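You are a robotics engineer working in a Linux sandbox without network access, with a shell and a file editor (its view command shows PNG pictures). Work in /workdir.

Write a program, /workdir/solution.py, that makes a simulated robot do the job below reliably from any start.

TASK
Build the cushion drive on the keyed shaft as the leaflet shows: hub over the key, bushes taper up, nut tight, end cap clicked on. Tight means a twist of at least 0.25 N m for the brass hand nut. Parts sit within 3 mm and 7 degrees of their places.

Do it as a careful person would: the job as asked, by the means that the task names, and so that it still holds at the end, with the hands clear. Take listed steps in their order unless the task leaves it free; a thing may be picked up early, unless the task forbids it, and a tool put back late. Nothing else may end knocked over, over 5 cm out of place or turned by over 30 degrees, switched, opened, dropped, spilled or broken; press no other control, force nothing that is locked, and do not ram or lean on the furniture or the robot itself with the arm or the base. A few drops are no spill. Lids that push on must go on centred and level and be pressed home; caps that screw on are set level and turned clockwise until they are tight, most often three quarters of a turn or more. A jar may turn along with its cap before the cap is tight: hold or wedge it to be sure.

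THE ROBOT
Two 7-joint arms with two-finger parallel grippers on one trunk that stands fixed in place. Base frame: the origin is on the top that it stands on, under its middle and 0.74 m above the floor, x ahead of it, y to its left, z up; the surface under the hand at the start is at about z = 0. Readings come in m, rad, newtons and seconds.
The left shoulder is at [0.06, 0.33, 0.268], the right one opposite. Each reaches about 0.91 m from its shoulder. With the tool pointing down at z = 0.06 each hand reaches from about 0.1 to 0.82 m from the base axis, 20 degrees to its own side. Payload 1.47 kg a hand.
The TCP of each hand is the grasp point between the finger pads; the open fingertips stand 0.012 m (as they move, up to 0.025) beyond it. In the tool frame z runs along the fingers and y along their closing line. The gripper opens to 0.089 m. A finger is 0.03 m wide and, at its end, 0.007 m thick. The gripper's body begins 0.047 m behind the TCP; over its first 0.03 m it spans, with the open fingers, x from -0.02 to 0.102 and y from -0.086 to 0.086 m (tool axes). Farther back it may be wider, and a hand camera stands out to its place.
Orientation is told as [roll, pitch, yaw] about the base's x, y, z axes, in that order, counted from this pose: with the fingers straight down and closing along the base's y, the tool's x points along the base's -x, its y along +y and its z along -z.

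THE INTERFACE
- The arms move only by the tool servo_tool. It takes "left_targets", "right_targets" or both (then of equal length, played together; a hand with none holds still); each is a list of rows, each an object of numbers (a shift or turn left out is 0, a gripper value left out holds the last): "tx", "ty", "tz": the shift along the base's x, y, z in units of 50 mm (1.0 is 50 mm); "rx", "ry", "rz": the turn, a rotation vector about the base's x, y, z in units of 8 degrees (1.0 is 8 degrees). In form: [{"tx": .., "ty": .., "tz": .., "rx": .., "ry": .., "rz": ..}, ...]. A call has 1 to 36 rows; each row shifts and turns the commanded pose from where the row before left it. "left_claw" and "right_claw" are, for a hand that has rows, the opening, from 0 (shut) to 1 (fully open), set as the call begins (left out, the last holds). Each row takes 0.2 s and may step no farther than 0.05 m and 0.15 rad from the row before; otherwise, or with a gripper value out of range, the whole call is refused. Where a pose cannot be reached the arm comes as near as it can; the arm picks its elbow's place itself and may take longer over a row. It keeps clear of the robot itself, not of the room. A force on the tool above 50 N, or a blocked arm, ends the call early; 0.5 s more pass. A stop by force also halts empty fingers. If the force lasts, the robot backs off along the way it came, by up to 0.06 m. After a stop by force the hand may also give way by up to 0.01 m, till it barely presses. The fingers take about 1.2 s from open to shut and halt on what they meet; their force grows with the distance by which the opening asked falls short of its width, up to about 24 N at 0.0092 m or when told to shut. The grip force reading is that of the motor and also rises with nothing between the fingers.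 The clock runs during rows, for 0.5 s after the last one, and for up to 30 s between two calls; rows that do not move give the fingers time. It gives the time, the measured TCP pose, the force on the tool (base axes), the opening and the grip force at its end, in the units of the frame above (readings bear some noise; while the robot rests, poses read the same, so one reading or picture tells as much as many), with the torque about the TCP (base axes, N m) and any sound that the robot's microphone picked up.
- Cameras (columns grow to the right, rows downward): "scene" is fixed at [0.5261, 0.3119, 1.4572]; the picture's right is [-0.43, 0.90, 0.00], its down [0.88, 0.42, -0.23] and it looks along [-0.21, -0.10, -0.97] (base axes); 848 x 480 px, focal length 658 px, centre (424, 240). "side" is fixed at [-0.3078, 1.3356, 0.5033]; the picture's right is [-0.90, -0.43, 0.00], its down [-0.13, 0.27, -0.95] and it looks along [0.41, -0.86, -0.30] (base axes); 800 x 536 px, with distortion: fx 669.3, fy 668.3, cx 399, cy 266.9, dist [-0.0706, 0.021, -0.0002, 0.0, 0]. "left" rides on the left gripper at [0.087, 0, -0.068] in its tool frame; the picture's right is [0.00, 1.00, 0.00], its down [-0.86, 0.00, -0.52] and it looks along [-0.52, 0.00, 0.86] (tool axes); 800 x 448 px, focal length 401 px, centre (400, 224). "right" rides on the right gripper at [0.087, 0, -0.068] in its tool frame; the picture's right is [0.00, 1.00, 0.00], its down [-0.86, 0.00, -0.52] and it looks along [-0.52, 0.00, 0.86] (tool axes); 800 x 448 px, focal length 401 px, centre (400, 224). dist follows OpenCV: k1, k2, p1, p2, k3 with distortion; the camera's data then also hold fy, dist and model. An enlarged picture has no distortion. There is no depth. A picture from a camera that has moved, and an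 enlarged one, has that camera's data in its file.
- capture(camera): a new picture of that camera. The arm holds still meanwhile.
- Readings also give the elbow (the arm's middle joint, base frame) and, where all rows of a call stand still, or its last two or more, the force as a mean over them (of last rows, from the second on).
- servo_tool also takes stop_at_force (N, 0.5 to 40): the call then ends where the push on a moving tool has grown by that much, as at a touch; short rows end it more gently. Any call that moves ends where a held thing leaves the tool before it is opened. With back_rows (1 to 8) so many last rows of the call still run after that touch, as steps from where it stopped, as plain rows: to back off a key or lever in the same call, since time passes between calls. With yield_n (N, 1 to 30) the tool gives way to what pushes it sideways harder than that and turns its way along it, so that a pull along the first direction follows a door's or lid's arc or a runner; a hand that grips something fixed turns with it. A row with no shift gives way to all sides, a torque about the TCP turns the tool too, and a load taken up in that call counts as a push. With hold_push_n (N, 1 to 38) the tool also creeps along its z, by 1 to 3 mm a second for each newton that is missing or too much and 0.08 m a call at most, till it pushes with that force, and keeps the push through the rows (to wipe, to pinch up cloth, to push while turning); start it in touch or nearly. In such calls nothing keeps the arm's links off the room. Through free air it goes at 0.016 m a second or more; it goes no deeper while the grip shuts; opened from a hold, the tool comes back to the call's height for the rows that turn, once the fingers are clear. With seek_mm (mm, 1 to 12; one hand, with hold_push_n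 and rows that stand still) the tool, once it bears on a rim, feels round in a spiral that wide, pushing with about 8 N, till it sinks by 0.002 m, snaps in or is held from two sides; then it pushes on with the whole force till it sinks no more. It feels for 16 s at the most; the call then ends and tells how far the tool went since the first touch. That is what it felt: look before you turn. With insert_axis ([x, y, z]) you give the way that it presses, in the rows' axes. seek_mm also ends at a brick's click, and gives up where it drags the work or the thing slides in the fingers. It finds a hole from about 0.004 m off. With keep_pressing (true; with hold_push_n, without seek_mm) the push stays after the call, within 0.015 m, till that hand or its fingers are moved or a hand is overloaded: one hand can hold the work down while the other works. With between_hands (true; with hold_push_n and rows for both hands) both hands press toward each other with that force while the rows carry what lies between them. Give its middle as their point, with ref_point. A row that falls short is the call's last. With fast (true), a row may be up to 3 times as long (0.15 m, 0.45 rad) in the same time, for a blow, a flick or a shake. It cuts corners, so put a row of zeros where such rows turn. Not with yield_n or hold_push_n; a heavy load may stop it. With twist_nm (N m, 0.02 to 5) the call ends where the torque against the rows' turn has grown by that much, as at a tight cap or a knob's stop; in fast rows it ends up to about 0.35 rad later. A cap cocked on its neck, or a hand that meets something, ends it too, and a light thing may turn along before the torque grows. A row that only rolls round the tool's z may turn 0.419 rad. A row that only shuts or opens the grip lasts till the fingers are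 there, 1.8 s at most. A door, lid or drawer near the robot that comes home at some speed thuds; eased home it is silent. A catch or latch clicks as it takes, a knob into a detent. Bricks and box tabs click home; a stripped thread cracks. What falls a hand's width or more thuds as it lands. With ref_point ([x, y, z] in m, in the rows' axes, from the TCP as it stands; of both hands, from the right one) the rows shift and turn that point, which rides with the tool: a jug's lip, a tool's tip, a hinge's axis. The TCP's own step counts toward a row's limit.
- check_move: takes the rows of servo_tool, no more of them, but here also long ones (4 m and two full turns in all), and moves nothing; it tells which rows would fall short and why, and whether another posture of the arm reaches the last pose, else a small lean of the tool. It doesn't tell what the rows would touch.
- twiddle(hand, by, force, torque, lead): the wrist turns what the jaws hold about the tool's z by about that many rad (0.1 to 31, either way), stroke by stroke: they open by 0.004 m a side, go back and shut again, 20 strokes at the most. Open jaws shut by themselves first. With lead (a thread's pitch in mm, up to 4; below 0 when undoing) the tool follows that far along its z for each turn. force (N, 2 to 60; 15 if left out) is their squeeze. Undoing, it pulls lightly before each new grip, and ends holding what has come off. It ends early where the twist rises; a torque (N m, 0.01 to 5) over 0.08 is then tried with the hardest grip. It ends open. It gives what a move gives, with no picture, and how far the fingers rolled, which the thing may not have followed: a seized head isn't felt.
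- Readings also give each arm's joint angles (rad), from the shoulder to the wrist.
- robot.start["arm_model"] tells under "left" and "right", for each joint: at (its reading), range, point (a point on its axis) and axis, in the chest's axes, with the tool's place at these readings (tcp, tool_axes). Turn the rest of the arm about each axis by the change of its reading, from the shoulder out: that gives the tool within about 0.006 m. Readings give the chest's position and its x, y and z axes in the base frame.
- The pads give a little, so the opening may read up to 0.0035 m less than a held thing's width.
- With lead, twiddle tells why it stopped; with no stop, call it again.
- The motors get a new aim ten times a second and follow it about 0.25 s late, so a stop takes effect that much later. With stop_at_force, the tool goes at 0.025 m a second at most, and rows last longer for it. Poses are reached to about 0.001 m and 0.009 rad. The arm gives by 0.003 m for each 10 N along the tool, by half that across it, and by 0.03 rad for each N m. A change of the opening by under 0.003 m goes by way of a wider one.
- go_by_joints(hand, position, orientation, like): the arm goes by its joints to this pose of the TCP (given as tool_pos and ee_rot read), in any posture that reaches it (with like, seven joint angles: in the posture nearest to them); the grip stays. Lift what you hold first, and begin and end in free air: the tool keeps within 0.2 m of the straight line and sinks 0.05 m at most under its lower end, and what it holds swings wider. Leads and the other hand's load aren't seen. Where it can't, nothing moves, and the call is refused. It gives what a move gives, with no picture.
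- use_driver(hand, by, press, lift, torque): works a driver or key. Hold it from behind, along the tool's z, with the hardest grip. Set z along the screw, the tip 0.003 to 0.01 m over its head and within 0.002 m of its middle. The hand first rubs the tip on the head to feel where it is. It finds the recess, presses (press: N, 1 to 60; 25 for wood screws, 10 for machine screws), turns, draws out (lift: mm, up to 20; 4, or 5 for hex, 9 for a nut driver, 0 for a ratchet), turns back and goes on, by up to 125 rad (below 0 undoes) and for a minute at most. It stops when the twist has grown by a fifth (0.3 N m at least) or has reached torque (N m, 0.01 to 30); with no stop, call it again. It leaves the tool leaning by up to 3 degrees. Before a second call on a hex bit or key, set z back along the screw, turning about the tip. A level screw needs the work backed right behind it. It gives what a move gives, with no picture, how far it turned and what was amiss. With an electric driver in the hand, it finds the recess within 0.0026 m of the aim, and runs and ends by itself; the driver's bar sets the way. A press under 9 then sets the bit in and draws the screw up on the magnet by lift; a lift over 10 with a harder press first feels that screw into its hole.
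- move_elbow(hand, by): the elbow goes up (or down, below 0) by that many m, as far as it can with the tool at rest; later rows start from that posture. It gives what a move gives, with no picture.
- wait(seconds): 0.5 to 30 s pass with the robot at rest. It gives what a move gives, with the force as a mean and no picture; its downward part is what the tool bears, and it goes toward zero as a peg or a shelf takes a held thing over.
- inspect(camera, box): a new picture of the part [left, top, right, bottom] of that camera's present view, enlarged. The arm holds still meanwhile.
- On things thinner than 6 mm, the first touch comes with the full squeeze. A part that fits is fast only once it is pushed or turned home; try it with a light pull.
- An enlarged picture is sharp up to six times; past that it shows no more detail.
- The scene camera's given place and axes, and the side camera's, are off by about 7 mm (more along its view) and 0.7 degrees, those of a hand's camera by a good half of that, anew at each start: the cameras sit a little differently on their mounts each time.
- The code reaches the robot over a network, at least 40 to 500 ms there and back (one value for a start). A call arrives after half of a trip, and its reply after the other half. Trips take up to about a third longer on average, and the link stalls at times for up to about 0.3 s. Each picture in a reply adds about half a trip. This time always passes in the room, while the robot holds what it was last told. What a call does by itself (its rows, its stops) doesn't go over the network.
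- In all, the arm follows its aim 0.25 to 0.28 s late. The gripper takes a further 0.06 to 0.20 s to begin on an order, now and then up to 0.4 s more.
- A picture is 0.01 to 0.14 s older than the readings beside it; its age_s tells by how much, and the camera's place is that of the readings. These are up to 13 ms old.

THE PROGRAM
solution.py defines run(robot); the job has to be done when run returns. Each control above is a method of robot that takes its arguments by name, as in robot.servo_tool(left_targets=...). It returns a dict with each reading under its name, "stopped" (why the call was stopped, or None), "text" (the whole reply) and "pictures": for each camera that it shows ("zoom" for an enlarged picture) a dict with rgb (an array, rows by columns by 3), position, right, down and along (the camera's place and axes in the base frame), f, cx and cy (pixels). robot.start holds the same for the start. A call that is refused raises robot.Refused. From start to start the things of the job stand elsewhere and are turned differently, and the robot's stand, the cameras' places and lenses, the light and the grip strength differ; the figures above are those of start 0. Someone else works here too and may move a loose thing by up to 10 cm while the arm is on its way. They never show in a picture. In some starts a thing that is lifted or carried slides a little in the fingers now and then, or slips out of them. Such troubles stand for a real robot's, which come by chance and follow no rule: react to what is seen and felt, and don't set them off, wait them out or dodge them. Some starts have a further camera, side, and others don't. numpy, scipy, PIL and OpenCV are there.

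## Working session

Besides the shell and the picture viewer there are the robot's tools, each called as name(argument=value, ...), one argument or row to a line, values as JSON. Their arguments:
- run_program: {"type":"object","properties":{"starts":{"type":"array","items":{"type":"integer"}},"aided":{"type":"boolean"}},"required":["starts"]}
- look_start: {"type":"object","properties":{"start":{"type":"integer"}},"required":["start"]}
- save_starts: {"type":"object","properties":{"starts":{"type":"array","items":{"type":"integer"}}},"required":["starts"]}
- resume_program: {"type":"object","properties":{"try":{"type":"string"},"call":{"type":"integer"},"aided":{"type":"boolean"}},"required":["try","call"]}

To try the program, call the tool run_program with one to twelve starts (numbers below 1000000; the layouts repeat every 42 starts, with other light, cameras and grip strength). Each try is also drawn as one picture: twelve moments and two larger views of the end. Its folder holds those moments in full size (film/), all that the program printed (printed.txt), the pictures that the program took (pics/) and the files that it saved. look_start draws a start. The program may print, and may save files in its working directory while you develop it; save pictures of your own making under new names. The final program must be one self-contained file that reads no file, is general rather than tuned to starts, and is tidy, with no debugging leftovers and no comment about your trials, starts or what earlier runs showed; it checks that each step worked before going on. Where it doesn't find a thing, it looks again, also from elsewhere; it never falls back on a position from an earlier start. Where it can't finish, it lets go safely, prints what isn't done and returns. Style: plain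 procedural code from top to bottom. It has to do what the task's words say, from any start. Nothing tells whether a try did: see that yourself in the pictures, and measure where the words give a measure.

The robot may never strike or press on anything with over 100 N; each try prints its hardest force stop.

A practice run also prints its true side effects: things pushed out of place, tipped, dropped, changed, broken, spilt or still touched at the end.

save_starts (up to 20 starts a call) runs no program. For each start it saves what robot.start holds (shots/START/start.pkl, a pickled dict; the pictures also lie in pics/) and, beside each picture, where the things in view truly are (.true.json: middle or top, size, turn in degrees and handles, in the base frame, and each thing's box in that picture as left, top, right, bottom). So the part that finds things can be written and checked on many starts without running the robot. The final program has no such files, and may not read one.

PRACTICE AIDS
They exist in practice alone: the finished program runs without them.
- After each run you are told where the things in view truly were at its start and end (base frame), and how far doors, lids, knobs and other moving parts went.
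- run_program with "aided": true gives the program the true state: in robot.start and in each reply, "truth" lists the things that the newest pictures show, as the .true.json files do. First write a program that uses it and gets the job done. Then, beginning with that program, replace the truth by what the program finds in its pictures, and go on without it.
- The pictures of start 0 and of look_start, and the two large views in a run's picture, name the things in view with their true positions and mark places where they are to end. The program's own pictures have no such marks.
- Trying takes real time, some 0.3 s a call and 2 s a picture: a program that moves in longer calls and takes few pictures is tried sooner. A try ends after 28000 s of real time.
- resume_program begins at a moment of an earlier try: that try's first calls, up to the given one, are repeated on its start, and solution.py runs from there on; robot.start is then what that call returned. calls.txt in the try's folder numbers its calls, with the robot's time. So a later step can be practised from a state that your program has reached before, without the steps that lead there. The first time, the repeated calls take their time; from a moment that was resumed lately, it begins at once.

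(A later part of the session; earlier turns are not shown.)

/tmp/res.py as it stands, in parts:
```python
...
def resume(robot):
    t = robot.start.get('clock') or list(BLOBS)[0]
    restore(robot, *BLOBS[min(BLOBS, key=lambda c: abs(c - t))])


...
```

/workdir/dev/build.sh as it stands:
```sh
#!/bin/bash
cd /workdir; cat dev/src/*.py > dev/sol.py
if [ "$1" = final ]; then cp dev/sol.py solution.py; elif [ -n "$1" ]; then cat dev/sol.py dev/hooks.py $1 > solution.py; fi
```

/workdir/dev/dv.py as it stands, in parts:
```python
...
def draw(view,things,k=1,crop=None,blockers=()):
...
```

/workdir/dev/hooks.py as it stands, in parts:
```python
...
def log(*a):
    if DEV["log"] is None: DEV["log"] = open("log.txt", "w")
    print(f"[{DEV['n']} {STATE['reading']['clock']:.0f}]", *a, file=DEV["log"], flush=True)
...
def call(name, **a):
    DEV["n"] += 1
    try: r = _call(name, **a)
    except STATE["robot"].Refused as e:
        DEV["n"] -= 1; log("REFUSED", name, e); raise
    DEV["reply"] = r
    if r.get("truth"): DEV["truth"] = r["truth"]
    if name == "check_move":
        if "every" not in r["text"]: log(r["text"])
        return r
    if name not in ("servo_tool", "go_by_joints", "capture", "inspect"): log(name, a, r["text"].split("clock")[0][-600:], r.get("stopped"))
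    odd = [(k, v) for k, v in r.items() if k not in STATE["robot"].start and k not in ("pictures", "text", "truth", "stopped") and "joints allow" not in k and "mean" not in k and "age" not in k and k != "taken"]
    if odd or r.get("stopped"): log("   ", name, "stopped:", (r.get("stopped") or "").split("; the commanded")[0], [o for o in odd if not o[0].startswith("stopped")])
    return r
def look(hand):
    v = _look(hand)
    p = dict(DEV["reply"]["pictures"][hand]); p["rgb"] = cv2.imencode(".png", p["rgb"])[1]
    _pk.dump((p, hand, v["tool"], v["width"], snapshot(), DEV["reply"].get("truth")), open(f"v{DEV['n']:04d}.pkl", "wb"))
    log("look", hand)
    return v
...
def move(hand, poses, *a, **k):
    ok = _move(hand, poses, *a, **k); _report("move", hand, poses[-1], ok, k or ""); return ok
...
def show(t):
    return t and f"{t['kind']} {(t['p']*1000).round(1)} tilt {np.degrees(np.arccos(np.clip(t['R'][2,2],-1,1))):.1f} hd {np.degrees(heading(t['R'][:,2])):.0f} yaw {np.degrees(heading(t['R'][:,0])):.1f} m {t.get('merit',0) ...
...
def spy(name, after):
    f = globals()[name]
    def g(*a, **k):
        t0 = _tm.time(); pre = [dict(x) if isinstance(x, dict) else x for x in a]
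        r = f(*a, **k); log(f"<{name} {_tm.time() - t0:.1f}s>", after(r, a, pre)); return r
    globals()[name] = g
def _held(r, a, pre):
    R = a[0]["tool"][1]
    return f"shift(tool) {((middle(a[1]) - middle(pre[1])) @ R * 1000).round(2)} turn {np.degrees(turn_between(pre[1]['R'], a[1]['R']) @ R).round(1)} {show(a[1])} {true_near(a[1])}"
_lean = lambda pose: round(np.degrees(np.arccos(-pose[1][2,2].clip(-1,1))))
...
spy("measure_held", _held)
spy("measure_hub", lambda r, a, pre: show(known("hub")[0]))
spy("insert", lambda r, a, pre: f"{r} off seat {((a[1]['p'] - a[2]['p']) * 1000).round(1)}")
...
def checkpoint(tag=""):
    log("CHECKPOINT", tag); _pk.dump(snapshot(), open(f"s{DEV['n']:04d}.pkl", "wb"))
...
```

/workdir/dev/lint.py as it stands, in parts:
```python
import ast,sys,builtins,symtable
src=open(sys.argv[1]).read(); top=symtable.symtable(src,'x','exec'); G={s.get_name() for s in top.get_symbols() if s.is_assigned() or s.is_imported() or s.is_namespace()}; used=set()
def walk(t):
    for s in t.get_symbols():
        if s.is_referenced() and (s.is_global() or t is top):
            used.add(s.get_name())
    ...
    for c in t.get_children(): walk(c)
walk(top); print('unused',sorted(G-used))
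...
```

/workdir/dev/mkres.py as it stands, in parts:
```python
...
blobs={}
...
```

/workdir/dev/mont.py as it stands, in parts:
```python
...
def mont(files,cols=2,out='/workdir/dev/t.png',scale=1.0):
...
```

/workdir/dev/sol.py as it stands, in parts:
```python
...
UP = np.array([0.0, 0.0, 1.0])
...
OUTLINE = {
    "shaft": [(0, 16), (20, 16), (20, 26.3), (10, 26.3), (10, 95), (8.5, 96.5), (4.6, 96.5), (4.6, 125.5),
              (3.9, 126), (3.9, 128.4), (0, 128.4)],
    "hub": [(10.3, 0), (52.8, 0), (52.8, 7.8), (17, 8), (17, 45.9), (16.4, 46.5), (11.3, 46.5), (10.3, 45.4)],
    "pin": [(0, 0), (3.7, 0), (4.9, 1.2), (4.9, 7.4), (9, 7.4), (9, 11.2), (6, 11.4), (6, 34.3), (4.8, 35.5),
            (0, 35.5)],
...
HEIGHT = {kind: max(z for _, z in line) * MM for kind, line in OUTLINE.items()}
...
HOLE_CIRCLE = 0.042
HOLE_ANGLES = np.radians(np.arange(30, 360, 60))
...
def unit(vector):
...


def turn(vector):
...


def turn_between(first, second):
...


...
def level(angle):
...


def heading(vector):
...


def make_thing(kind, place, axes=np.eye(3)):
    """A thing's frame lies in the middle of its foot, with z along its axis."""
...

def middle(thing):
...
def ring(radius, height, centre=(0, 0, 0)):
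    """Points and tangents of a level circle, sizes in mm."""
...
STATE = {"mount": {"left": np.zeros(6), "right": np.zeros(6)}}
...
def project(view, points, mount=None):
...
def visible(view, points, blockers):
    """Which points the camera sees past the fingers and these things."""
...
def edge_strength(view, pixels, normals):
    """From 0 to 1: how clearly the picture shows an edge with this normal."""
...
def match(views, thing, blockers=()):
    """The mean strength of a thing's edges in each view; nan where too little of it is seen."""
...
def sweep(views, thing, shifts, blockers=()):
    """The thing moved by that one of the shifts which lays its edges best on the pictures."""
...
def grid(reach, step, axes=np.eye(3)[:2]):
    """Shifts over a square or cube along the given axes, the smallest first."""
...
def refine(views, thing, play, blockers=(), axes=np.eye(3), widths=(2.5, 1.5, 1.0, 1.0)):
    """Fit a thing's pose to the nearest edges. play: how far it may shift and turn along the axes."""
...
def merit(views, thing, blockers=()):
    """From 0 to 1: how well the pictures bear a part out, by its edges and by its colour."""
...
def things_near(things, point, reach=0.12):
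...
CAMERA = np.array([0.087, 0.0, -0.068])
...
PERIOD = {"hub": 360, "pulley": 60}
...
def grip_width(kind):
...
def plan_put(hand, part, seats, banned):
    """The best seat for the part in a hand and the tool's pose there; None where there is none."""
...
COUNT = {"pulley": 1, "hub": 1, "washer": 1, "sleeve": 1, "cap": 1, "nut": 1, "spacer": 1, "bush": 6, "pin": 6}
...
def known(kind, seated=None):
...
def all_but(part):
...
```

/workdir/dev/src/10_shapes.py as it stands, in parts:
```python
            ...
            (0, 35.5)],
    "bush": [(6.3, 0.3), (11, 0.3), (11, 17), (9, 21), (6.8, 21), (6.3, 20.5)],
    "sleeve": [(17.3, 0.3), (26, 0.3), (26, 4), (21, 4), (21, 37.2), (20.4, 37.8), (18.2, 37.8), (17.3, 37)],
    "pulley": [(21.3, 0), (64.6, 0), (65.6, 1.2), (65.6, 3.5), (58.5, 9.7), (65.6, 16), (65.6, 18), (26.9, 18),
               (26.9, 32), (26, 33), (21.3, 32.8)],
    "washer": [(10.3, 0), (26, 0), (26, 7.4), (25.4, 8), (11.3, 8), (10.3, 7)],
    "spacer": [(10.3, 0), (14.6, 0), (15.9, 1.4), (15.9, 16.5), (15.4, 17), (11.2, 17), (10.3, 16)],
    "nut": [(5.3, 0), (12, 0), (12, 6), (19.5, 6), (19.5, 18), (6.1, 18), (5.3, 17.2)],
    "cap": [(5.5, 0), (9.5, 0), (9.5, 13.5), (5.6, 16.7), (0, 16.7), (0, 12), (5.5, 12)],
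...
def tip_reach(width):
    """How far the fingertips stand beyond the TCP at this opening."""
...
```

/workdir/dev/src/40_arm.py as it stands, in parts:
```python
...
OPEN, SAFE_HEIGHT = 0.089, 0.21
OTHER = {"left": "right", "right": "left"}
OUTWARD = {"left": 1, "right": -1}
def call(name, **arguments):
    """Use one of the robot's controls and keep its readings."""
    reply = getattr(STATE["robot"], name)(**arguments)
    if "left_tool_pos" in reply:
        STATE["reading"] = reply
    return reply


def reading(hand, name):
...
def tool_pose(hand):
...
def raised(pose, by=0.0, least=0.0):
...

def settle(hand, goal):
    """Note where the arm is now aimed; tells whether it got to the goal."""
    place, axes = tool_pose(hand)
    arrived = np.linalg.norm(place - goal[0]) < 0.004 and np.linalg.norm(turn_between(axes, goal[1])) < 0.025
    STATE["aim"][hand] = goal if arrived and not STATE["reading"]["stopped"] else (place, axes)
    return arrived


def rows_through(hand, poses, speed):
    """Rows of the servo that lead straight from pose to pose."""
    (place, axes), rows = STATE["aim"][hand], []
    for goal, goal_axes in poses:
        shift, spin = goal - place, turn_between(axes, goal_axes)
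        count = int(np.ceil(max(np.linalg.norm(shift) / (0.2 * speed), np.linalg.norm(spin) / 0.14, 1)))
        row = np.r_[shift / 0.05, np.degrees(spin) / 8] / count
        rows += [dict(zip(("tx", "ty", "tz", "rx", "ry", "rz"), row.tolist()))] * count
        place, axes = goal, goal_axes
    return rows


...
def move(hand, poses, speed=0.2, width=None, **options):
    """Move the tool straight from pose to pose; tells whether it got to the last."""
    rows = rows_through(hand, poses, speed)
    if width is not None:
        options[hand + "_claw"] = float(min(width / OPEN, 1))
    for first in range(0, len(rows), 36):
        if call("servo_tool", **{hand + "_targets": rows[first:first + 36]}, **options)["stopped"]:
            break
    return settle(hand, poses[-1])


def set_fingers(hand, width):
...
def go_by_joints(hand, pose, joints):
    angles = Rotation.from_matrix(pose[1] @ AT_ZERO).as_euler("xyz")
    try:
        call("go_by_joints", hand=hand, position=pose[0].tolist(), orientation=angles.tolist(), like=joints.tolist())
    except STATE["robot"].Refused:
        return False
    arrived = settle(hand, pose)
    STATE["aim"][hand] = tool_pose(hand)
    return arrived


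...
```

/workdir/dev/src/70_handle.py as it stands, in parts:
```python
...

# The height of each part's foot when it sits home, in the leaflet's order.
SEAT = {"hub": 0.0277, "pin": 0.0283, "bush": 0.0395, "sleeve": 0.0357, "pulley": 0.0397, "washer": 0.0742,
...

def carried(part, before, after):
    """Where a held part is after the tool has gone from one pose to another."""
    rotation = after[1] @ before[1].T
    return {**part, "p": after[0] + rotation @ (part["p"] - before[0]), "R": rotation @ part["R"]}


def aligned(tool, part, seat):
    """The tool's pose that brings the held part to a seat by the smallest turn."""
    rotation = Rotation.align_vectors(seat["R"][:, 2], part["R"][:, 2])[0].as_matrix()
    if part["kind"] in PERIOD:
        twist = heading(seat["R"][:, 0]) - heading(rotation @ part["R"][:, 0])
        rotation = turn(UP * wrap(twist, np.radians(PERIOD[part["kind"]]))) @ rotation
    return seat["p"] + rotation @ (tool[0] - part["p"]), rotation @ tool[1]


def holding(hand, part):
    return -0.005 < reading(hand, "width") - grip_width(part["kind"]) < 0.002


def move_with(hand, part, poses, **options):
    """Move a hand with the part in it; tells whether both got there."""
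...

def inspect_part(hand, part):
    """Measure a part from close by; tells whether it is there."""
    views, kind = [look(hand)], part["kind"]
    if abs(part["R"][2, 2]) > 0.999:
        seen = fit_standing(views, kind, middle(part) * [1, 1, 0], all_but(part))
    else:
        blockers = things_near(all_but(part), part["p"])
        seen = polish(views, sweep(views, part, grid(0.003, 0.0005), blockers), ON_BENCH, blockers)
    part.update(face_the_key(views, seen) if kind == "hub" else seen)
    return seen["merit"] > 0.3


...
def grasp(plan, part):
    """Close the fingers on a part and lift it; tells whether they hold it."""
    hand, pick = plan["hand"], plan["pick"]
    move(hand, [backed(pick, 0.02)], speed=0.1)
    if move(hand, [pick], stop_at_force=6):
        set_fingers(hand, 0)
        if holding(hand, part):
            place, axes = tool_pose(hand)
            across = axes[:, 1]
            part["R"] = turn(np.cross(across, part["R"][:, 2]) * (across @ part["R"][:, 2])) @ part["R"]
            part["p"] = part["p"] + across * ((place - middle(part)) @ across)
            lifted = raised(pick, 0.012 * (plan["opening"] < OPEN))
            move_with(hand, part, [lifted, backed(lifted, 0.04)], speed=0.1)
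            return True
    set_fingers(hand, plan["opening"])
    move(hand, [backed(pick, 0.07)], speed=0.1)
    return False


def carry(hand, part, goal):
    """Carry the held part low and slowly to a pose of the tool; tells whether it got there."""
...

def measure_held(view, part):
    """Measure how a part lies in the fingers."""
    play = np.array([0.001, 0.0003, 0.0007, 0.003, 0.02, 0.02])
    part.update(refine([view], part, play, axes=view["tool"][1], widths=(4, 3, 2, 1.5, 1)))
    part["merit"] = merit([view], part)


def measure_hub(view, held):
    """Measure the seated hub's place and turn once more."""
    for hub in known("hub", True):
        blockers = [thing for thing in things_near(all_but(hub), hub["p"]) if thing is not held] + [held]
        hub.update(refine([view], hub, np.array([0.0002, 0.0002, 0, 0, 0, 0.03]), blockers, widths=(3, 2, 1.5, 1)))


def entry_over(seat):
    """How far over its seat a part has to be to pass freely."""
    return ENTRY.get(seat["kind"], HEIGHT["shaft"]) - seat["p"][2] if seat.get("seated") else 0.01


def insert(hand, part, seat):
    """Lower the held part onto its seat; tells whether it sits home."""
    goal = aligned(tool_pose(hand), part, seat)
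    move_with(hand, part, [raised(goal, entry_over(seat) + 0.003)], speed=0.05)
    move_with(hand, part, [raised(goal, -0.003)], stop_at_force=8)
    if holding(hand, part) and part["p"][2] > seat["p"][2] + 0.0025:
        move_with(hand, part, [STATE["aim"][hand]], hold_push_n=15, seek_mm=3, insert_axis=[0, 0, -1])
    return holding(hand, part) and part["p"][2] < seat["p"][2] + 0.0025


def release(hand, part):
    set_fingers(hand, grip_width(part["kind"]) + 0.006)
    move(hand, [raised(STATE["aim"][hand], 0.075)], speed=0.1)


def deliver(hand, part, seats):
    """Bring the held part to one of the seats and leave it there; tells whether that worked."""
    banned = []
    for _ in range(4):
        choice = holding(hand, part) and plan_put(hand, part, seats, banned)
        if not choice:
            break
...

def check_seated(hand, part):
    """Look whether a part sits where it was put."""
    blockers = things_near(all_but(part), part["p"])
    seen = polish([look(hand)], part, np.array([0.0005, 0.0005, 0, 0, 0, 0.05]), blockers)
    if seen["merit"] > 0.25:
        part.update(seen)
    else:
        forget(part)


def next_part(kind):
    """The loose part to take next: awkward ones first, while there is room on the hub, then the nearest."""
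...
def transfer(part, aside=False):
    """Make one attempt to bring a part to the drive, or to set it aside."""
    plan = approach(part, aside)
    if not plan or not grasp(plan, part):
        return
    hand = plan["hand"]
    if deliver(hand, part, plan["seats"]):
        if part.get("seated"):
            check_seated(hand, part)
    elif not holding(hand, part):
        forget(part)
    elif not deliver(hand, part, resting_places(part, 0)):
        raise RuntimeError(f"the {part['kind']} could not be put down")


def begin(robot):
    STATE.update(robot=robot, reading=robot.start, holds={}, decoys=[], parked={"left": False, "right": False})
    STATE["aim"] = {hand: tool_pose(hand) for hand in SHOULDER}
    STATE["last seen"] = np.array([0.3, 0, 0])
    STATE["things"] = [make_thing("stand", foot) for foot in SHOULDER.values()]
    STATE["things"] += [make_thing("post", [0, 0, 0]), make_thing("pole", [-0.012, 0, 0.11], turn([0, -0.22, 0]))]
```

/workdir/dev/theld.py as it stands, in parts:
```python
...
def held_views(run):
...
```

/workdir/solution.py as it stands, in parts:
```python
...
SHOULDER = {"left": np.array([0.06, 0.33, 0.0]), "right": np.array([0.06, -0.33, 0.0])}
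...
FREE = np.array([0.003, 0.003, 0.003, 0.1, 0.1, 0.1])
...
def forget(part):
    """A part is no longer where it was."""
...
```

```bash
cd /workdir/dev; cp -r src src_013; python3 - <<'E'
s=open('src/40_arm.py').read()
old=s[s.index('def settle('):s.index('def rows_through(')]
new='''def settle(hand, goal, exact=True):
    """Note where the arm is now aimed; tells whether it got to the goal."""
    place, axes = tool_pose(hand)
    arrived = np.linalg.norm(place - goal[0]) < 0.004 and np.linalg.norm(turn_between(axes, goal[1])) < 0.025
    force = reading(hand, "force")
    give = axes @ (GIVE * (force @ axes)) * (np.linalg.norm(force) > 4)
    STATE["aim"][hand] = goal if arrived and exact and not STATE["reading"]["stopped"] else (place - give, axes)
    return arrived


'''
s=s.replace(old,new)
s=s.replace('return settle(hand, poses[-1])','return settle(hand, poses[-1], "hold_push_n" not in options)')
s=s.replace('''    arrived = settle(hand, pose)
    STATE["aim"][hand] = tool_pose(hand)
    return arrived
''','''    return settle(hand, pose, exact=False)
''')
s=s.replace('''OTHER = {"left"''','''# How far the arm gives for each newton, along the tool's axes.
GIVE = np.array([0.00015, 0.00015, 0.0003])
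OTHER = {"left"''')
open('src/40_arm.py','w').write(s)

s=open('src/70_handle.py').read()
old=s[s.index('# The height of each part'):s.index('def carried(')]
new='''# In the leaflet's order: the height of each part's foot when it is home, and where it first has to fit.
SEAT = {"hub": 0.0277, "pin": 0.0283, "bush": 0.0395, "sleeve": 0.0357, "pulley": 0.0397, "washer": 0.0742,
        "spacer": 0.0822, "nut": 0.107, "cap": 0.118}
ENTRY = {"hub": 0.0965, "pin": 0.0357, "bush": 0.0638, "sleeve": 0.0742, "pulley": 0.0735, "washer": 0.0965,
         "spacer": 0.0965, "nut": 0.1284, "cap": 0.1284}


def seats_for(kind):
    """The free places of the drive for a kind of part."""
    base = (known("hub", True) if kind in ("pin", "pulley") else known("shaft"))[0]
    spots = [base["p"]]
    if kind == "pin":
        spots = base["p"] + level(HOLE_ANGLES) * HOLE_CIRCLE @ base["R"].T
    elif kind == "bush":
        spots = [pin["p"] for pin in known("pin", True)]
    axes = turn(UP * heading(base["R"][:, 0])) if kind in PERIOD else np.eye(3)
    return [{**make_thing(kind, spot * [1, 1, 0] + UP * SEAT[kind], axes), "seated": True} for spot in spots
            if all(np.linalg.norm((spot - part["p"])[:2]) > 0.015 for part in known(kind, True))]


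'''
s=s.replace(old,new)
old=s[s.index('def measure_held('):s.index('def check_seated(')]
new='''def measure_held(view, part):
    """Measure how a part lies in the fingers; tells whether it lies about as it was taken."""
    axes, pivot = view["tool"][1], middle(part)
    still = refine([view], part, np.array([0.001, 0.0003, 0, 0, 0, 0.02]), axes=axes, widths=(4, 3, 2, 1.5, 1))
    slid = []
    for angle in np.radians(np.arange(-30, 31, 5)):
        rotation = turn(axes[:, 1] * angle)
        tilted = {**part, "p": pivot + rotation @ (part["p"] - pivot), "R": rotation @ part["R"]}
        slid.append(sweep([view], tilted, grid(0.009, 0.00075, axes.T[::2])))
    slid = [refine([view], pose, np.array([0.002, 0.0003, 0.002, 0.003, 0.05, 0.02]), axes=axes)
            for pose in sorted(slid, key=lambda pose: -np.nansum(match([view], pose)))[:3]]
    merits = [merit([view], still)] + [merit([view], pose) - 0.06 for pose in slid]
    before = dict(part)
    part.update([still, *slid][np.argmax(merits)], merit=max(merits))
    return np.linalg.norm(part["p"] - before["p"]) < 0.004 and part["R"][:, 2] @ before["R"][:, 2] > 0.997


def measure_seat(view, held, seat):
    """Measure the hub under a pin, or the pin under a bush, once more; gives the seat anew."""
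    if not seat.get("seated") or held["kind"] not in ("pin", "bush"):
        return seat
    under = min(known("hub" if held["kind"] == "pin" else "pin", True),
                key=lambda thing: np.linalg.norm(thing["p"] - seat["p"]))
    play = np.array([0.0002, 0.0002, 0, 0, 0, 0.03] if held["kind"] == "pin" else [0.0005, 0.0005, 0, 0, 0, 0])
    under.update(refine([view], under, play, things_near(all_but(under), held["p"]), widths=(3, 2, 1.5, 1)))
    return min(seats_for(held["kind"]), key=lambda other: np.linalg.norm(other["p"] - seat["p"]))


def entry_over(seat):
    """How far over its seat a part first has to fit."""
    return ENTRY[seat["kind"]] - seat["p"][2] if seat.get("seated") else 0.008


def hover_over(seat):
    """How far over its seat a part is carried."""
    on_shaft = seat.get("seated") and COUNT[seat["kind"]] == 1
    return HEIGHT["shaft"] + 0.012 - seat["p"][2] if on_shaft else entry_over(seat) + 0.018


def lower(hand, part, height, force=8):
    """Lower the held part straight down till its foot is at a height or it bears."""
    move_with(hand, part, [raised(STATE["aim"][hand], height - part["p"][2])], stop_at_force=force)


def centre(hand, part, seat):
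    """Hold the part just over its entry, aiming off by what the arm falls short."""
    goal = raised(aligned(tool_pose(hand), part, seat), entry_over(seat) + 0.0035)
    if hover_over(seat) > entry_over(seat) + 0.025:
        move_with(hand, part, [raised(goal, hover_over(seat) - entry_over(seat) - 0.01)], speed=0.05)
    for _ in range(4):
        if not move_with(hand, part, [goal], stop_at_force=8):
            return False
        miss = (seat["p"] - part["p"]) * [1, 1, 0]
        if np.linalg.norm(miss) < 0.0004:
            break
        goal = (goal[0] + miss, goal[1])
    return True


def insert(hand, part, seat):
    """Lower the held part onto its seat, feeling for the way in where it bears; tells whether it is down."""
    if not centre(hand, part, seat):
        return False
    lower(hand, part, seat["p"][2] - 0.003)
    for spiral in (2, 4):
        if holding(hand, part) and part["p"][2] > seat["p"][2] + 0.002:
            move_with(hand, part, [STATE["aim"][hand]], hold_push_n=12, seek_mm=spiral, insert_axis=[0, 0, -1])
    return holding(hand, part) and part["p"][2] < seat["p"][2] + 0.002


def release(hand, part):
    move(hand, [tool_pose(hand)], width=grip_width(part["kind"]) + 0.006)
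    move(hand, [raised(STATE["aim"][hand], 0.075)], speed=0.1)


def deliver(hand, part, seats):
    """Bring the held part to one of the seats and leave it there; tells whether that worked."""
    banned = []
    for _ in range(5):
        choice = holding(hand, part) and plan_put(hand, part, seats, banned)
        if not choice:
            break
        seat, put = choice
        if not carry(hand, part, raised(put, hover_over(seat))):
            banned.append((hand, put))
            continue
        view = look(hand)
        if not measure_held(view, part):
            continue
        seat = measure_seat(view, part, seat)
        if seat.get("seated") and part["kind"] in STATE.get("halt", ()):
            raise RuntimeError("nut")
        if insert(hand, part, seat):
            release(hand, part)
            part.update(seat, merit=0.4)
            return True
        move_with(hand, part, [raised(put, hover_over(seat))], speed=0.05)
    return False


'''
s=s.replace(old,new)
open('src/70_handle.py','w').write(s)
s=open('hooks.py').read()
s=s.replace('spy("measure_hub", lambda r, a, pre: show(known("hub")[0]))','spy("measure_seat", lambda r, a, pre: f"moved {((r[\'p\'] - a[2][\'p\']) * 1000).round(2)}")')
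s=s.replace('return f"shift(tool)','return f"{r} shift(tool)')
s=s.replace("pre = [dict(x) if isinstance(x, dict) else x for x in a]","pre = [dict(x) if isinstance(x, dict) else x for x in a]; t0 = _tm.process_time()").replace("{_tm.time() - t0:.1f}s>","{_tm.process_time() - t0:.1f}s>")
open('hooks.py','w').write(s)
E
./build.sh; cat > theld2.py <<'E'
from theld import *
for d,n,v,part in held_views(sys.argv[1]):
    R=v['tool'][1]; b=dict(part); t0=time.time(); ok=measure_held(v,part)
    sh=(middle(part)-middle(b))@R*1000; tn=np.degrees(turn_between(b['R'],part['R'])@R)
    if abs(sh[2])>0.01 or part['merit']<.3: print(d,n,part['kind'],ok,sh.round(1),tn.round(1),round(part['merit'],2),round(time.time()-t0,1))
E
python3 theld2.py 013
```

```text
013_start19 370 washer False [ 1.  -0.1 -2.1] [ 0.1 17.9 -0.3] 0.44 0.3
013_start19 376 washer False [ 2.2  0.1 -6.1] [ 0.1 14.  -0.6] 0.41 0.3
013_start19 393 spacer False [-8.7  0.1 -9.4] [ 0.1 31.8 -0.2] 0.35 0.3
013_start2 119 pin True [-0.5 -0.2 -0. ] [ 0. -0.  0.] 0.2 0.3
013_start2 335 spacer True [-1.  -0.2  1.8] [-0.  -0.1 -0.2] 0.4 0.2
013_start34 71 pin True [-1.2  0.2  2.2] [-0.  -0.3  0.4] 0.31 0.3
013_start34 134 pin True [0.8 0.4 1.3] [ 0.  -0.3  0. ] 0.31 0.3
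013_start34 338 sleeve True [-0.3 -0.2  3.7] [ 0.1 -1.3  0. ] 0.59 0.4
013_start34 344 sleeve True [ 0.3 -0.   3.8] [ 0.  -0.9 -0. ] 0.61 0.4
013_start34 410 spacer True [1.8 0.  0. ] [ 0.  0. -0.] 0.26 0.3
```

```bash
cd /workdir/dev; cat > tsp.py <<'E'
from theld import *
ims=[];raw=[]
for d,n,v,part in held_views(sys.argv[1]):
    if part['kind']=='spacer' or (d,n) in (('013_start2',119),):
        R=v['tool'][1]
        t=refine([v], part, np.array([0.001, 0.0003, 0, 0, 0, 0.02]), axes=R, widths=(4, 3, 2, 1.5, 1))
        print(d,n,merit([v],t),match([v],t),((middle(t)-middle(part))@R*1000).round(1))
        ims.append(draw(v,[t],k=2,crop=85))
        v['rgb']=(255*(v['rgb']/255)**.5).astype(np.uint8); raw.append(draw(v,[{**t,'kind':'cap','p':middle(t)-UP*.008}],k=2,crop=85,blockers=[t]))
mont(ims+raw,len(ims))
E
python3 tsp.py 013
```

```text
013_start19 393 0.3358385033610901 [0.3358] [ 0.4 -0.5  0. ]
013_start2 119 0.20147276579737622 [0.2015] [-0.5 -0.2 -0. ]
013_start2 335 0.39369268411961694 [0.3937] [ 0.2 -0.1  0. ]
013_start34 410 0.25929918009112973 [0.2593] [1.8 0.  0. ]
013_start5 324 0.4434606635128928 [0.4435] [0.7 0.  0. ]
```

View /workdir/dev/t.png

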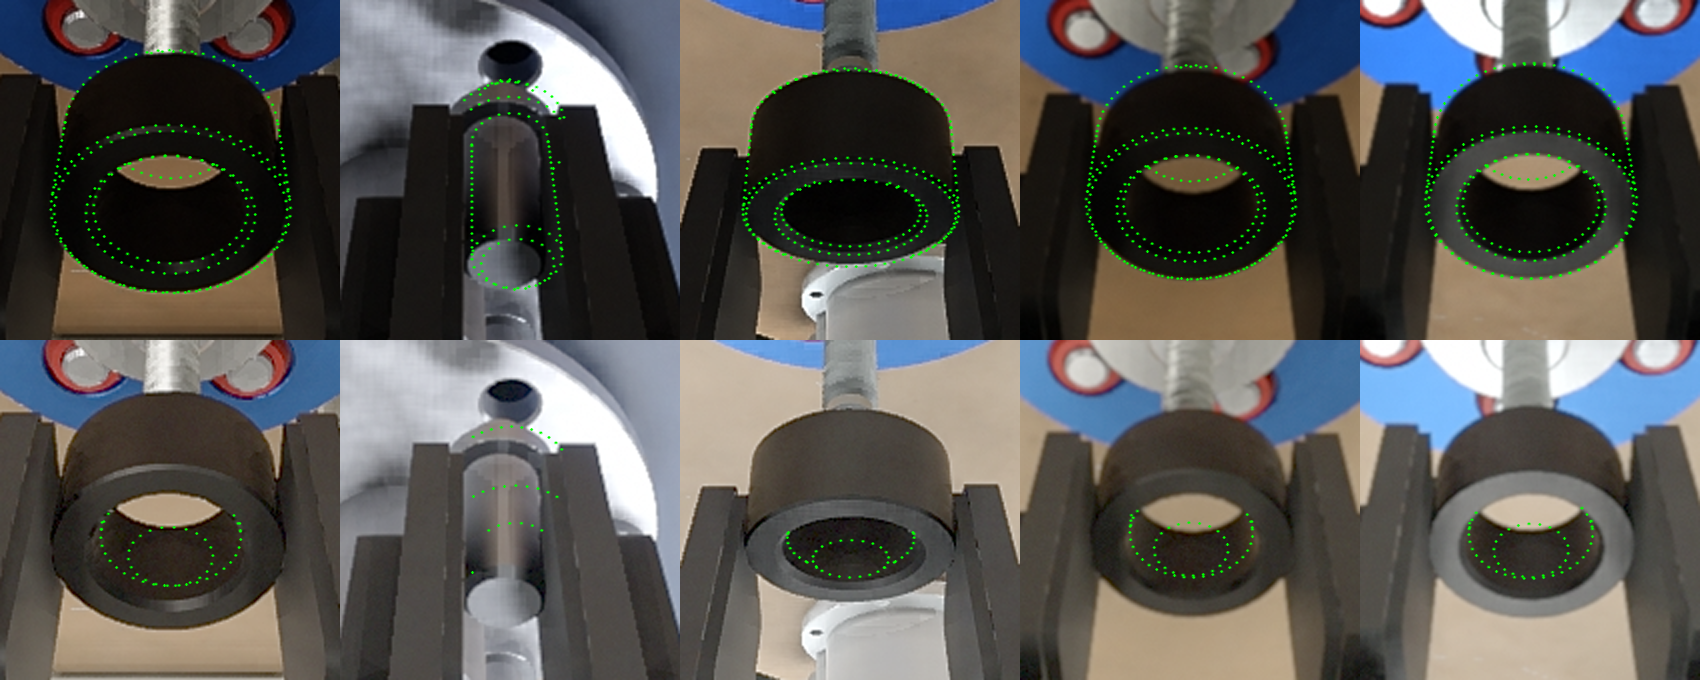

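```bash
cd /workdir/dev; cat > theld3.py <<'E'
from theld import *
S=collections.defaultdict(list)
for run in sys.argv[1:]:
  for d,n,v,part in held_views(run):
    R=v['tool'][1]
    t=sweep([v],part,grid(.002,.0002,R.T[:2])); t=refine([v], t, np.array([0.001, 0.001, 0, 0, 0, 0.02]), axes=R)
    S[d,v['hand']].append(((middle(t)-middle(part))@R*1000)[:2].round(1).tolist())
for k,r in S.items(): print(k,'y',[x[1] for x in r],'\n      x',[x[0] for x in r])
E
python3 theld3.py 013 015
```

```text
('013_start19', 'right') y [-0.8, 0.0, 0.2, 0.1, 0.3, 0.3, 0.3, 0.1, 0.3, 0.2, -0.1, -0.7, -0.0] 
      x [0.6, 1.3, -0.1, -0.4, 0.3, 0.1, -0.4, -0.3, 0.6, -0.3, -0.9, 0.5, 0.5]
('013_start19', 'left') y [0.1, 0.3, -0.2, 0.2, 0.0, 0.3, 0.3, 0.3, 0.3, 0.6, -0.3] 
      x [1.0, -0.5, 0.6, -0.5, -0.2, -0.3, 0.3, -0.6, 0.4, -0.1, 0.2]
('013_start2', 'right') y [0.1, -0.1, 0.4, 0.6, -0.0, 0.1, 0.1, -0.1, -0.1, 0.3, -0.4, -0.6, 0.2, -0.1, 0.4] 
      x [-0.3, 0.3, 0.0, 1.1, -1.1, -0.6, 0.1, -0.2, -0.4, 0.6, -0.4, -0.1, -0.8, 0.2, -1.3]
('013_start2', 'left') y [0.2, -1.0, -2.0, 0.3, -0.6] 
      x [-0.2, 0.9, -0.8, 0.4, 0.7]
('013_start34', 'right') y [0.4, 0.6, 0.3, 0.2, -0.3, 0.6] 
      x [0.4, 0.6, 0.7, 1.8, 0.8, 0.9]
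('013_start34', 'left') y [0.4, 0.2, 0.3, 0.6, 0.4, 0.8, -0.0, -0.1, -0.0, -0.3, -0.1, -0.0, -0.3, -0.5] 
      x [1.4, 0.7, -0.1, 1.8, 1.5, 0.4, -0.8, -0.3, -0.8, -0.0, -0.4, -0.4, 2.0, 2.0]
('013_start5', 'right') y [0.0, 0.1, 0.7, 0.1, 0.1, 0.2, 0.0, -0.3, 0.2, 0.0, 0.4] 
      x [-0.0, 0.5, 0.1, -0.9, -0.2, -0.7, 0.6, -0.0, 0.2, 0.7, 0.6]
('013_start5', 'left') y [0.2, 0.5, 0.3, 0.0, -0.1, -0.0, 0.7] 
      x [-0.5, 0.5, -0.6, -0.3, -0.0, -0.3, 0.1]
('015_start0', 'left') y [0.5] 
      x [-0.2]
('015_start0', 'right') y [-0.4, 0.1, 0.1] 
      x [0.7, -0.2, -0.4]
('015_start5', 'right') y [0.5, 0.3, -0.4, 0.2, 0.4] 
      x [-0.2, -0.2, 1.4, 0.6, 0.9]
```

```bash
cd /workdir/dev; cat > theld4.py <<'E'
from theld import *
S=collections.defaultdict(list)
for run in sys.argv[1:]:
  for d,n,v,part in held_views(run):
    p,R=v['tool']; e,A=v['given']
    q=e+A@(np.array([[0,1,0],[-.857,0,-.515],[-.515,0,.857]])@-CAMERA)
    S[d,v['hand']].append(((q-p)@R*1000))
for k,r in S.items(): r=np.array(r); r=(r-np.median(r,0)).round(1); print(k,'y',r[:,1].tolist(),'\n      x',r[:,0].tolist())
E
python3 theld4.py 013
```

```text
('013_start19', 'right') y [-0.8, -0.1, 0.1, -0.0, 0.2, 0.2, 0.0, 0.2, 0.2, -0.0, 0.1, -0.9, -0.1] 
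      x [-0.3, 0.7, -0.3, -0.8, -0.1, 0.0, 0.0, -0.3, 0.0, 0.2, 0.2, -0.6, 0.2]
('013_start19', 'left') y [-0.0, 0.0, -0.3, -0.0, -0.2, 0.1, 0.2, 0.2, 0.1, 0.4, -0.5] 
      x [0.1, -0.5, 0.1, -0.0, -0.4, 0.1, -0.2, 0.0, -0.1, 0.2, 0.0]
('013_start2', 'right') y [0.1, 0.1, 0.2, 0.6, 0.0, 0.3, -0.0, -0.3, -0.3, -0.1, -0.5, -0.6, 0.1, -0.2, 0.3] 
      x [0.1, -1.6, 0.1, 0.6, -0.2, -0.0, 0.4, -0.2, 0.1, 0.0, -0.2, -0.9, 0.1, -0.7, 0.0]
('013_start2', 'left') y [0.6, -0.4, -1.3, 0.7, 0.0] 
      x [-0.5, 0.3, -0.4, 0.0, 0.5]
('013_start34', 'right') y [-0.0, 0.1, 0.0, -0.2, -0.7, 0.3] 
      x [-0.4, 0.0, 0.1, 0.1, -0.3, -0.0]
('013_start34', 'left') y [0.2, 0.4, 0.5, 0.6, 0.6, 0.9, -0.1, -0.1, -0.0, -0.1, 0.0, -0.2, -0.0, -0.1] 
      x [-0.4, -0.1, -0.7, 0.5, 0.4, -0.2, 0.4, -0.1, -0.7, 0.1, -0.2, 0.1, 0.6, 0.4]
('013_start5', 'right') y [-0.1, 0.0, 0.4, 0.1, -0.1, -0.1, -0.1, -0.4, 0.2, 0.1, 0.4] 
      x [-0.0, 0.2, -0.5, -0.8, 0.0, -0.2, 0.2, -0.2, 0.0, 0.2, 0.0]
('013_start5', 'left') y [0.0, 0.3, 0.1, -0.3, -0.3, -0.3, 0.3] 
      x [0.1, 0.4, -0.3, -0.4, 0.0, -0.4, 0.4]
```

```bash
cd /workdir/dev; cat > tcham.py <<'E'
from theld import *
V=collections.defaultdict(list)
for run in ('013','015'):
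  for d,n,v,part in held_views(run):
    if part['kind'] in ('washer','spacer','sleeve','pulley','bush','nut'):
        t=refine([v],sweep([v],part,grid(.002,.0002)),np.array([.001,.001,.0005,0,0,.02]))
        V[part['kind']].append((v,t))
for kind,L in V.items():
    r,z=OUTLINE[kind][0]; out=[]
    for c in np.arange(-.5,3.1,.25):
        tot=[]
        for v,t in L:
            E=ring(r,z+c); E0=ring(r,z+max(c,0)*0+1.5); P=E[:,:3]@t['R'].T+t['p']; T=E[:,3:]@t['R'].T
            s=visible(v,E0[:,:3]@t['R'].T+t['p'],[t])
            if s.sum()>3:
                px=project(v,P[s]); al=unit(project(v,P[s]+T[s]*1e-4)-px); tot.append(edge_strength(v,px,al[:,::-1]*[1,-1]).mean())
        out.append(np.mean(tot) if tot else 0)
    print(kind,len(L),np.round(out,2))
print(np.arange(-.5,3.1,.25))
E
python3 tcham.py
```

```text
sleeve 6 [0.19 0.21 0.22 0.21 0.21 0.2  0.18 0.14 0.11 0.08 0.07 0.06 0.05 0.05 0.05]
bush 27 [0.22 0.21 0.23 0.33 0.41 0.47 0.51 0.6  0.64 0.65 0.66 0.64 0.62 0.57 0.5 ]
pulley 4 [0.11 0.12 0.16 0.2  0.26 0.31 0.36 0.39 0.41 0.43 0.45 0.46 0.46 0.45 0.43]
washer 9 [0.11 0.14 0.17 0.19 0.21 0.22 0.24 0.24 0.24 0.22 0.2  0.17 0.15 0.13 0.13]
spacer 6 [0.03 0.02 0.02 0.02 0.03 0.06 0.1  0.18 0.25 0.33 0.4  0.45 0.49 0.51 0.52]
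nut 7 [0 0 0 0 0 0 0 0 0 0 0 0 0 0 0]
[-0.5  -0.25  0.    0.25  0.5   0.75  1.    1.25  1.5   1.75  2.    2.25  2.5   2.75  3.  ]
```

```bash
cd /workdir/dev; python3 - <<'E'
import re
s=open('src/10_shapes.py').read()
s=s.replace('"bush": [(6.3, 0.3), (11, 0.3), (11, 17), (9, 21), (6.8, 21), (6.3, 20.5)],','"bush": [(8.2, 0.2), (11, 0.2), (11, 17), (9, 21), (6.8, 21), (6.3, 20.5), (6.3, 2.1)],')
s=s.replace('"pulley": [(21.3, 0),','"pulley": [(23.5, 0),').replace('(26, 33), (21.3, 32.8)],','(26, 33), (21.3, 32.8), (21.3, 2.2)],')
s=s.replace('"washer": [(10.3, 0), (26, 0), (26, 7.4), (25.4, 8), (11.3, 8), (10.3, 7)],','"washer": [(11.6, 0), (26, 0), (26, 7.4), (25.4, 8), (11.3, 8), (10.3, 7), (10.3, 1.3)],')
s=s.replace('"spacer": [(10.3, 0), (14.6, 0), (15.9, 1.4), (15.9, 16.5), (15.4, 17), (11.2, 17), (10.3, 16)],','"spacer": [(12.5, 0), (14.6, 0), (15.9, 1.4), (15.9, 16.5), (15.4, 17), (11.2, 17), (10.3, 16), (10.3, 2.8)],')
s=s.replace('(19.5, 6), (19.5, 18), (6.1, 18)','(19.6, 6), (19.6, 18), (6.1, 18)')
open('src/10_shapes.py','w').write(s)

s=open('src/40_arm.py').read()
s=s.replace('''    """Use one of the robot's controls and keep its readings."""
    reply = getattr(STATE["robot"], name)(**arguments)
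    if "left_tool_pos" in reply:
        STATE["reading"] = reply
    return reply
''','''    """Use one of the robot's controls and keep its readings; a held part goes along with its hand."""
    reply = getattr(STATE["robot"], name)(**arguments)
    if "left_tool_pos" in reply:
        before = {hand: tool_pose(hand) for hand in SHOULDER}
        STATE["reading"] = reply
        for hand, part in STATE["held"].items():
            part.update(carried(part, before[hand], tool_pose(hand)))
    return reply


def carried(part, before, after):
    """Where a held part is after the tool has gone from one pose to another."""
    rotation = after[1] @ before[1].T
    return {**part, "p": after[0] + rotation @ (part["p"] - before[0]), "R": rotation @ part["R"]}
''')
s=s.replace('''def look(hand):
''','''def look(hand):
    """A picture from a hand, once the arm has come to rest."""
    call("wait", seconds=0.5)
''')
open('src/40_arm.py','w').write(s)

s=open('src/70_handle.py').read()
s=s.replace(s[s.index('def carried('):s.index('def aligned(')],'')
s=s.replace(s[s.index('def holding('):s.index('def inspect_part(')],'''def holding(hand, part):
    return -0.005 < reading(hand, "width") - grip_width(part["kind"]) < 0.002


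''')
s=re.sub(r'move_with\(hand, part, ','move(hand, ',s)
s=s.replace('''            lifted = raised(pick''','''            STATE["held"][hand] = part
            lifted = raised(pick''')
s=s.replace('''def release(hand, part):
    move(hand, [tool_pose(hand)], width=grip_width(part["kind"]) + 0.006)''','''def release(hand):
    part = STATE["held"].pop(hand)
    move(hand, [tool_pose(hand)], width=grip_width(part["kind"]) + 0.006)''')
s=s.replace('release(hand, part)','release(hand)')
s=s.replace('''    elif not holding(hand, part):
        forget(part)''','''    elif not holding(hand, part):
        forget(STATE["held"].pop(hand))''')
s=s.replace('holds={}, decoys','held={}, holds={}, decoys')
open('src/70_handle.py','w').write(s)
s=open('hooks.py').read()
s=s.replace('("servo_tool", "go_by_joints", "capture", "inspect")','("servo_tool", "go_by_joints", "capture", "inspect", "wait")')
open('hooks.py','w').write(s)
E
cat > p_cap1.py <<'E'


def z_of(hand, kind, z0):
    v = look(hand)
    t = sweep([v], make_thing(kind, known("shaft")[0]["p"] + UP * z0), np.arange(-.02, .02, .0002)[:, None] * UP)
    log("NOTE z", show(t), "|", show(refine([v], t, FREE)))
    return t["p"][2]


def tail(r):
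    return r["text"].split("chest axes")[1].split("\n", 1)[-1]


def run(robot):
    resume(robot)
    hand = "right"
    for _ in range(3):
        r = call("twiddle", hand=hand, by=9.4, force=15, torque=0.35, lead=1.5)
        log("NOTE", tool_pose(hand)[0], reading(hand, "moment"), tail(r))
        z = z_of(hand, "nut", 0.1)
        if r["stopped"]: break
    STATE["aim"][hand] = tool_pose(hand)
    known("nut")[0].update(seats_for("nut")[0]); known("nut")[0]["p"][2] = z
    set_fingers(hand, 0)
    for lim in (0.2, 0.3):
        p, R = STATE["aim"][hand]
        move(hand, [(p, turn(-UP * 0.12 * k) @ R) for k in range(1, 6)], twist_nm=lim)
        log("NOTE twist", heading(tool_pose(hand)[1][:, 0]) - heading(R[:, 0]), reading(hand, "moment"), tail(STATE["reading"]))
    set_fingers(hand, 0.05)
    move(hand, [raised(STATE["aim"][hand], 0.07)])
    checkpoint("cap")
    STATE["halt"] = ["cap"]
    try: transfer(next_part("cap"))
    except RuntimeError: pass
    (hand, cap), = STATE["held"].items()
    seat = seats_for("cap")[0]
    centre(hand, cap, seat); checkpoint("over")
    for f in (3, 6, 10):
        lower(hand, cap, 0.11, f); log("NOTE", show(cap), tail(STATE["reading"]))
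    z_of(hand, "cap", 0.12)
    release(hand)
    z = z_of(hand, "cap", 0.12)
    p, R = STATE["aim"][hand]
    top = known("shaft")[0]["p"] + UP * (z + HEIGHT["cap"] + tip_reach(0))
    move(hand, [(top + UP * 0.006, R)], width=0, speed=0.04); set_fingers(hand, 0)
    for f in (4, 10, 20, 30):
        move(hand, [raised(STATE["aim"][hand], -0.015)], stop_at_force=f)
        log("NOTE foot", tool_pose(hand)[0][2] - HEIGHT["cap"] - tip_reach(0), tail(STATE["reading"]))
    move(hand, [raised(STATE["aim"][hand], 0.05)], width=0.04)
    z_of(hand, "cap", 0.12)
E
./mkres.py p_cap1.py 015:5:122; python3 lint.py ../solution.py x | head
```

```text
unused ['distance_table', 'fixed_edges', 'run', 'study_bench']
long [974, 1019, 1108, 1405, 1406, 1407, 1412, 1417, 1421, 1423, 1425, 1437, 1439, 1443, 1460, 1491] 1514 lines
```

resume_program(
  try="015_start5",
  call=122,
)

```text
start 5: the program ran to its end; ended at 512 s after 46 calls; force stops 0; side effects: none; picture: runs/016_start5/film.png
truly, at the start (base frame, m): small steel hub middle [0.132, 0.07, 0.023], turned -88.0 degrees; drive pin middle [0.213, 0.208, 0.018], turned -67.0 degrees; red rubber bush middle [0.329, 0.126, 0.011], turned -48.0 degrees; drive pin middle [0.342, 0.447, 0.018], turned -41.0 degrees; red rubber bush middle [0.39, 0.004, 0.011], turned 109.0 degrees; drive pin middle [0.214, 0.147, 0.018], turned -94.0 degrees; red rubber bush middle [0.403, 0.083, 0.011], turned 37.0 degrees; drive pin middle [0.173, 0.191, 0.018], turned -38.0 degrees; red rubber bush middle [0.336, 0.029, 0.011], turned -55.0 degrees; drive pin middle [0.3, 0.229, 0.018], turned 6.0 degrees; red rubber bush middle [0.121, -0.146, 0.011], turned -70.0 degrees; drive pin middle [0.431,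 0.136, 0.018], turned 150.0 degrees; red rubber bush middle [0.029, -0.202, 0.011], turned 103.0 degrees; bronze bearing sleeve middle [0.429, 0.235, 0.019], turned -140.0 degrees; blue pulley middle [0.245, -0.18, 0.016], turned -70.0 degrees; thick steel washer middle [0.285, -0.333, 0.004], turned -32.0 degrees
truly, at the end (base frame, m): small steel hub middle [0.25, 0.0, 0.051], turned -90.0 degrees; drive pin middle [0.213, 0.208, 0.018], turned -67.0 degrees; red rubber bush middle [0.329, 0.126, 0.011], turned -48.0 degrees; drive pin middle [0.342, 0.447, 0.018], turned -41.0 degrees; red rubber bush middle [0.39, 0.004, 0.011], turned 109.0 degrees; drive pin middle [0.214, 0.147, 0.018], turned -94.0 degrees; red rubber bush middle [0.403, 0.083, 0.011], turned 37.0 degrees; drive pin middle [0.173, 0.191, 0.018], turned -38.0 degrees; red rubber bush middle [0.336, 0.029, 0.011], turned -55.0 degrees; drive pin middle [0.3, 0.229, 0.018], turned 6.0 degrees; red rubber bush middle [0.121, -0.146, 0.011], turned -70.0 degrees; drive pin middle [0.431, 0.136, 0.018], turned 150.0 degrees; red rubber bush middle [0.029, -0.202, 0.011], turned 103.0 degrees; bronze bearing sleeve middle [0.429, 0.235, 0.019], turned -140.0 degrees; blue pulley middle [0.245, -0.18, 0.016], turned -70.0 degrees; thick steel washer middle [0.25, 0.0, 0.078], turned 32.0 degrees
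```

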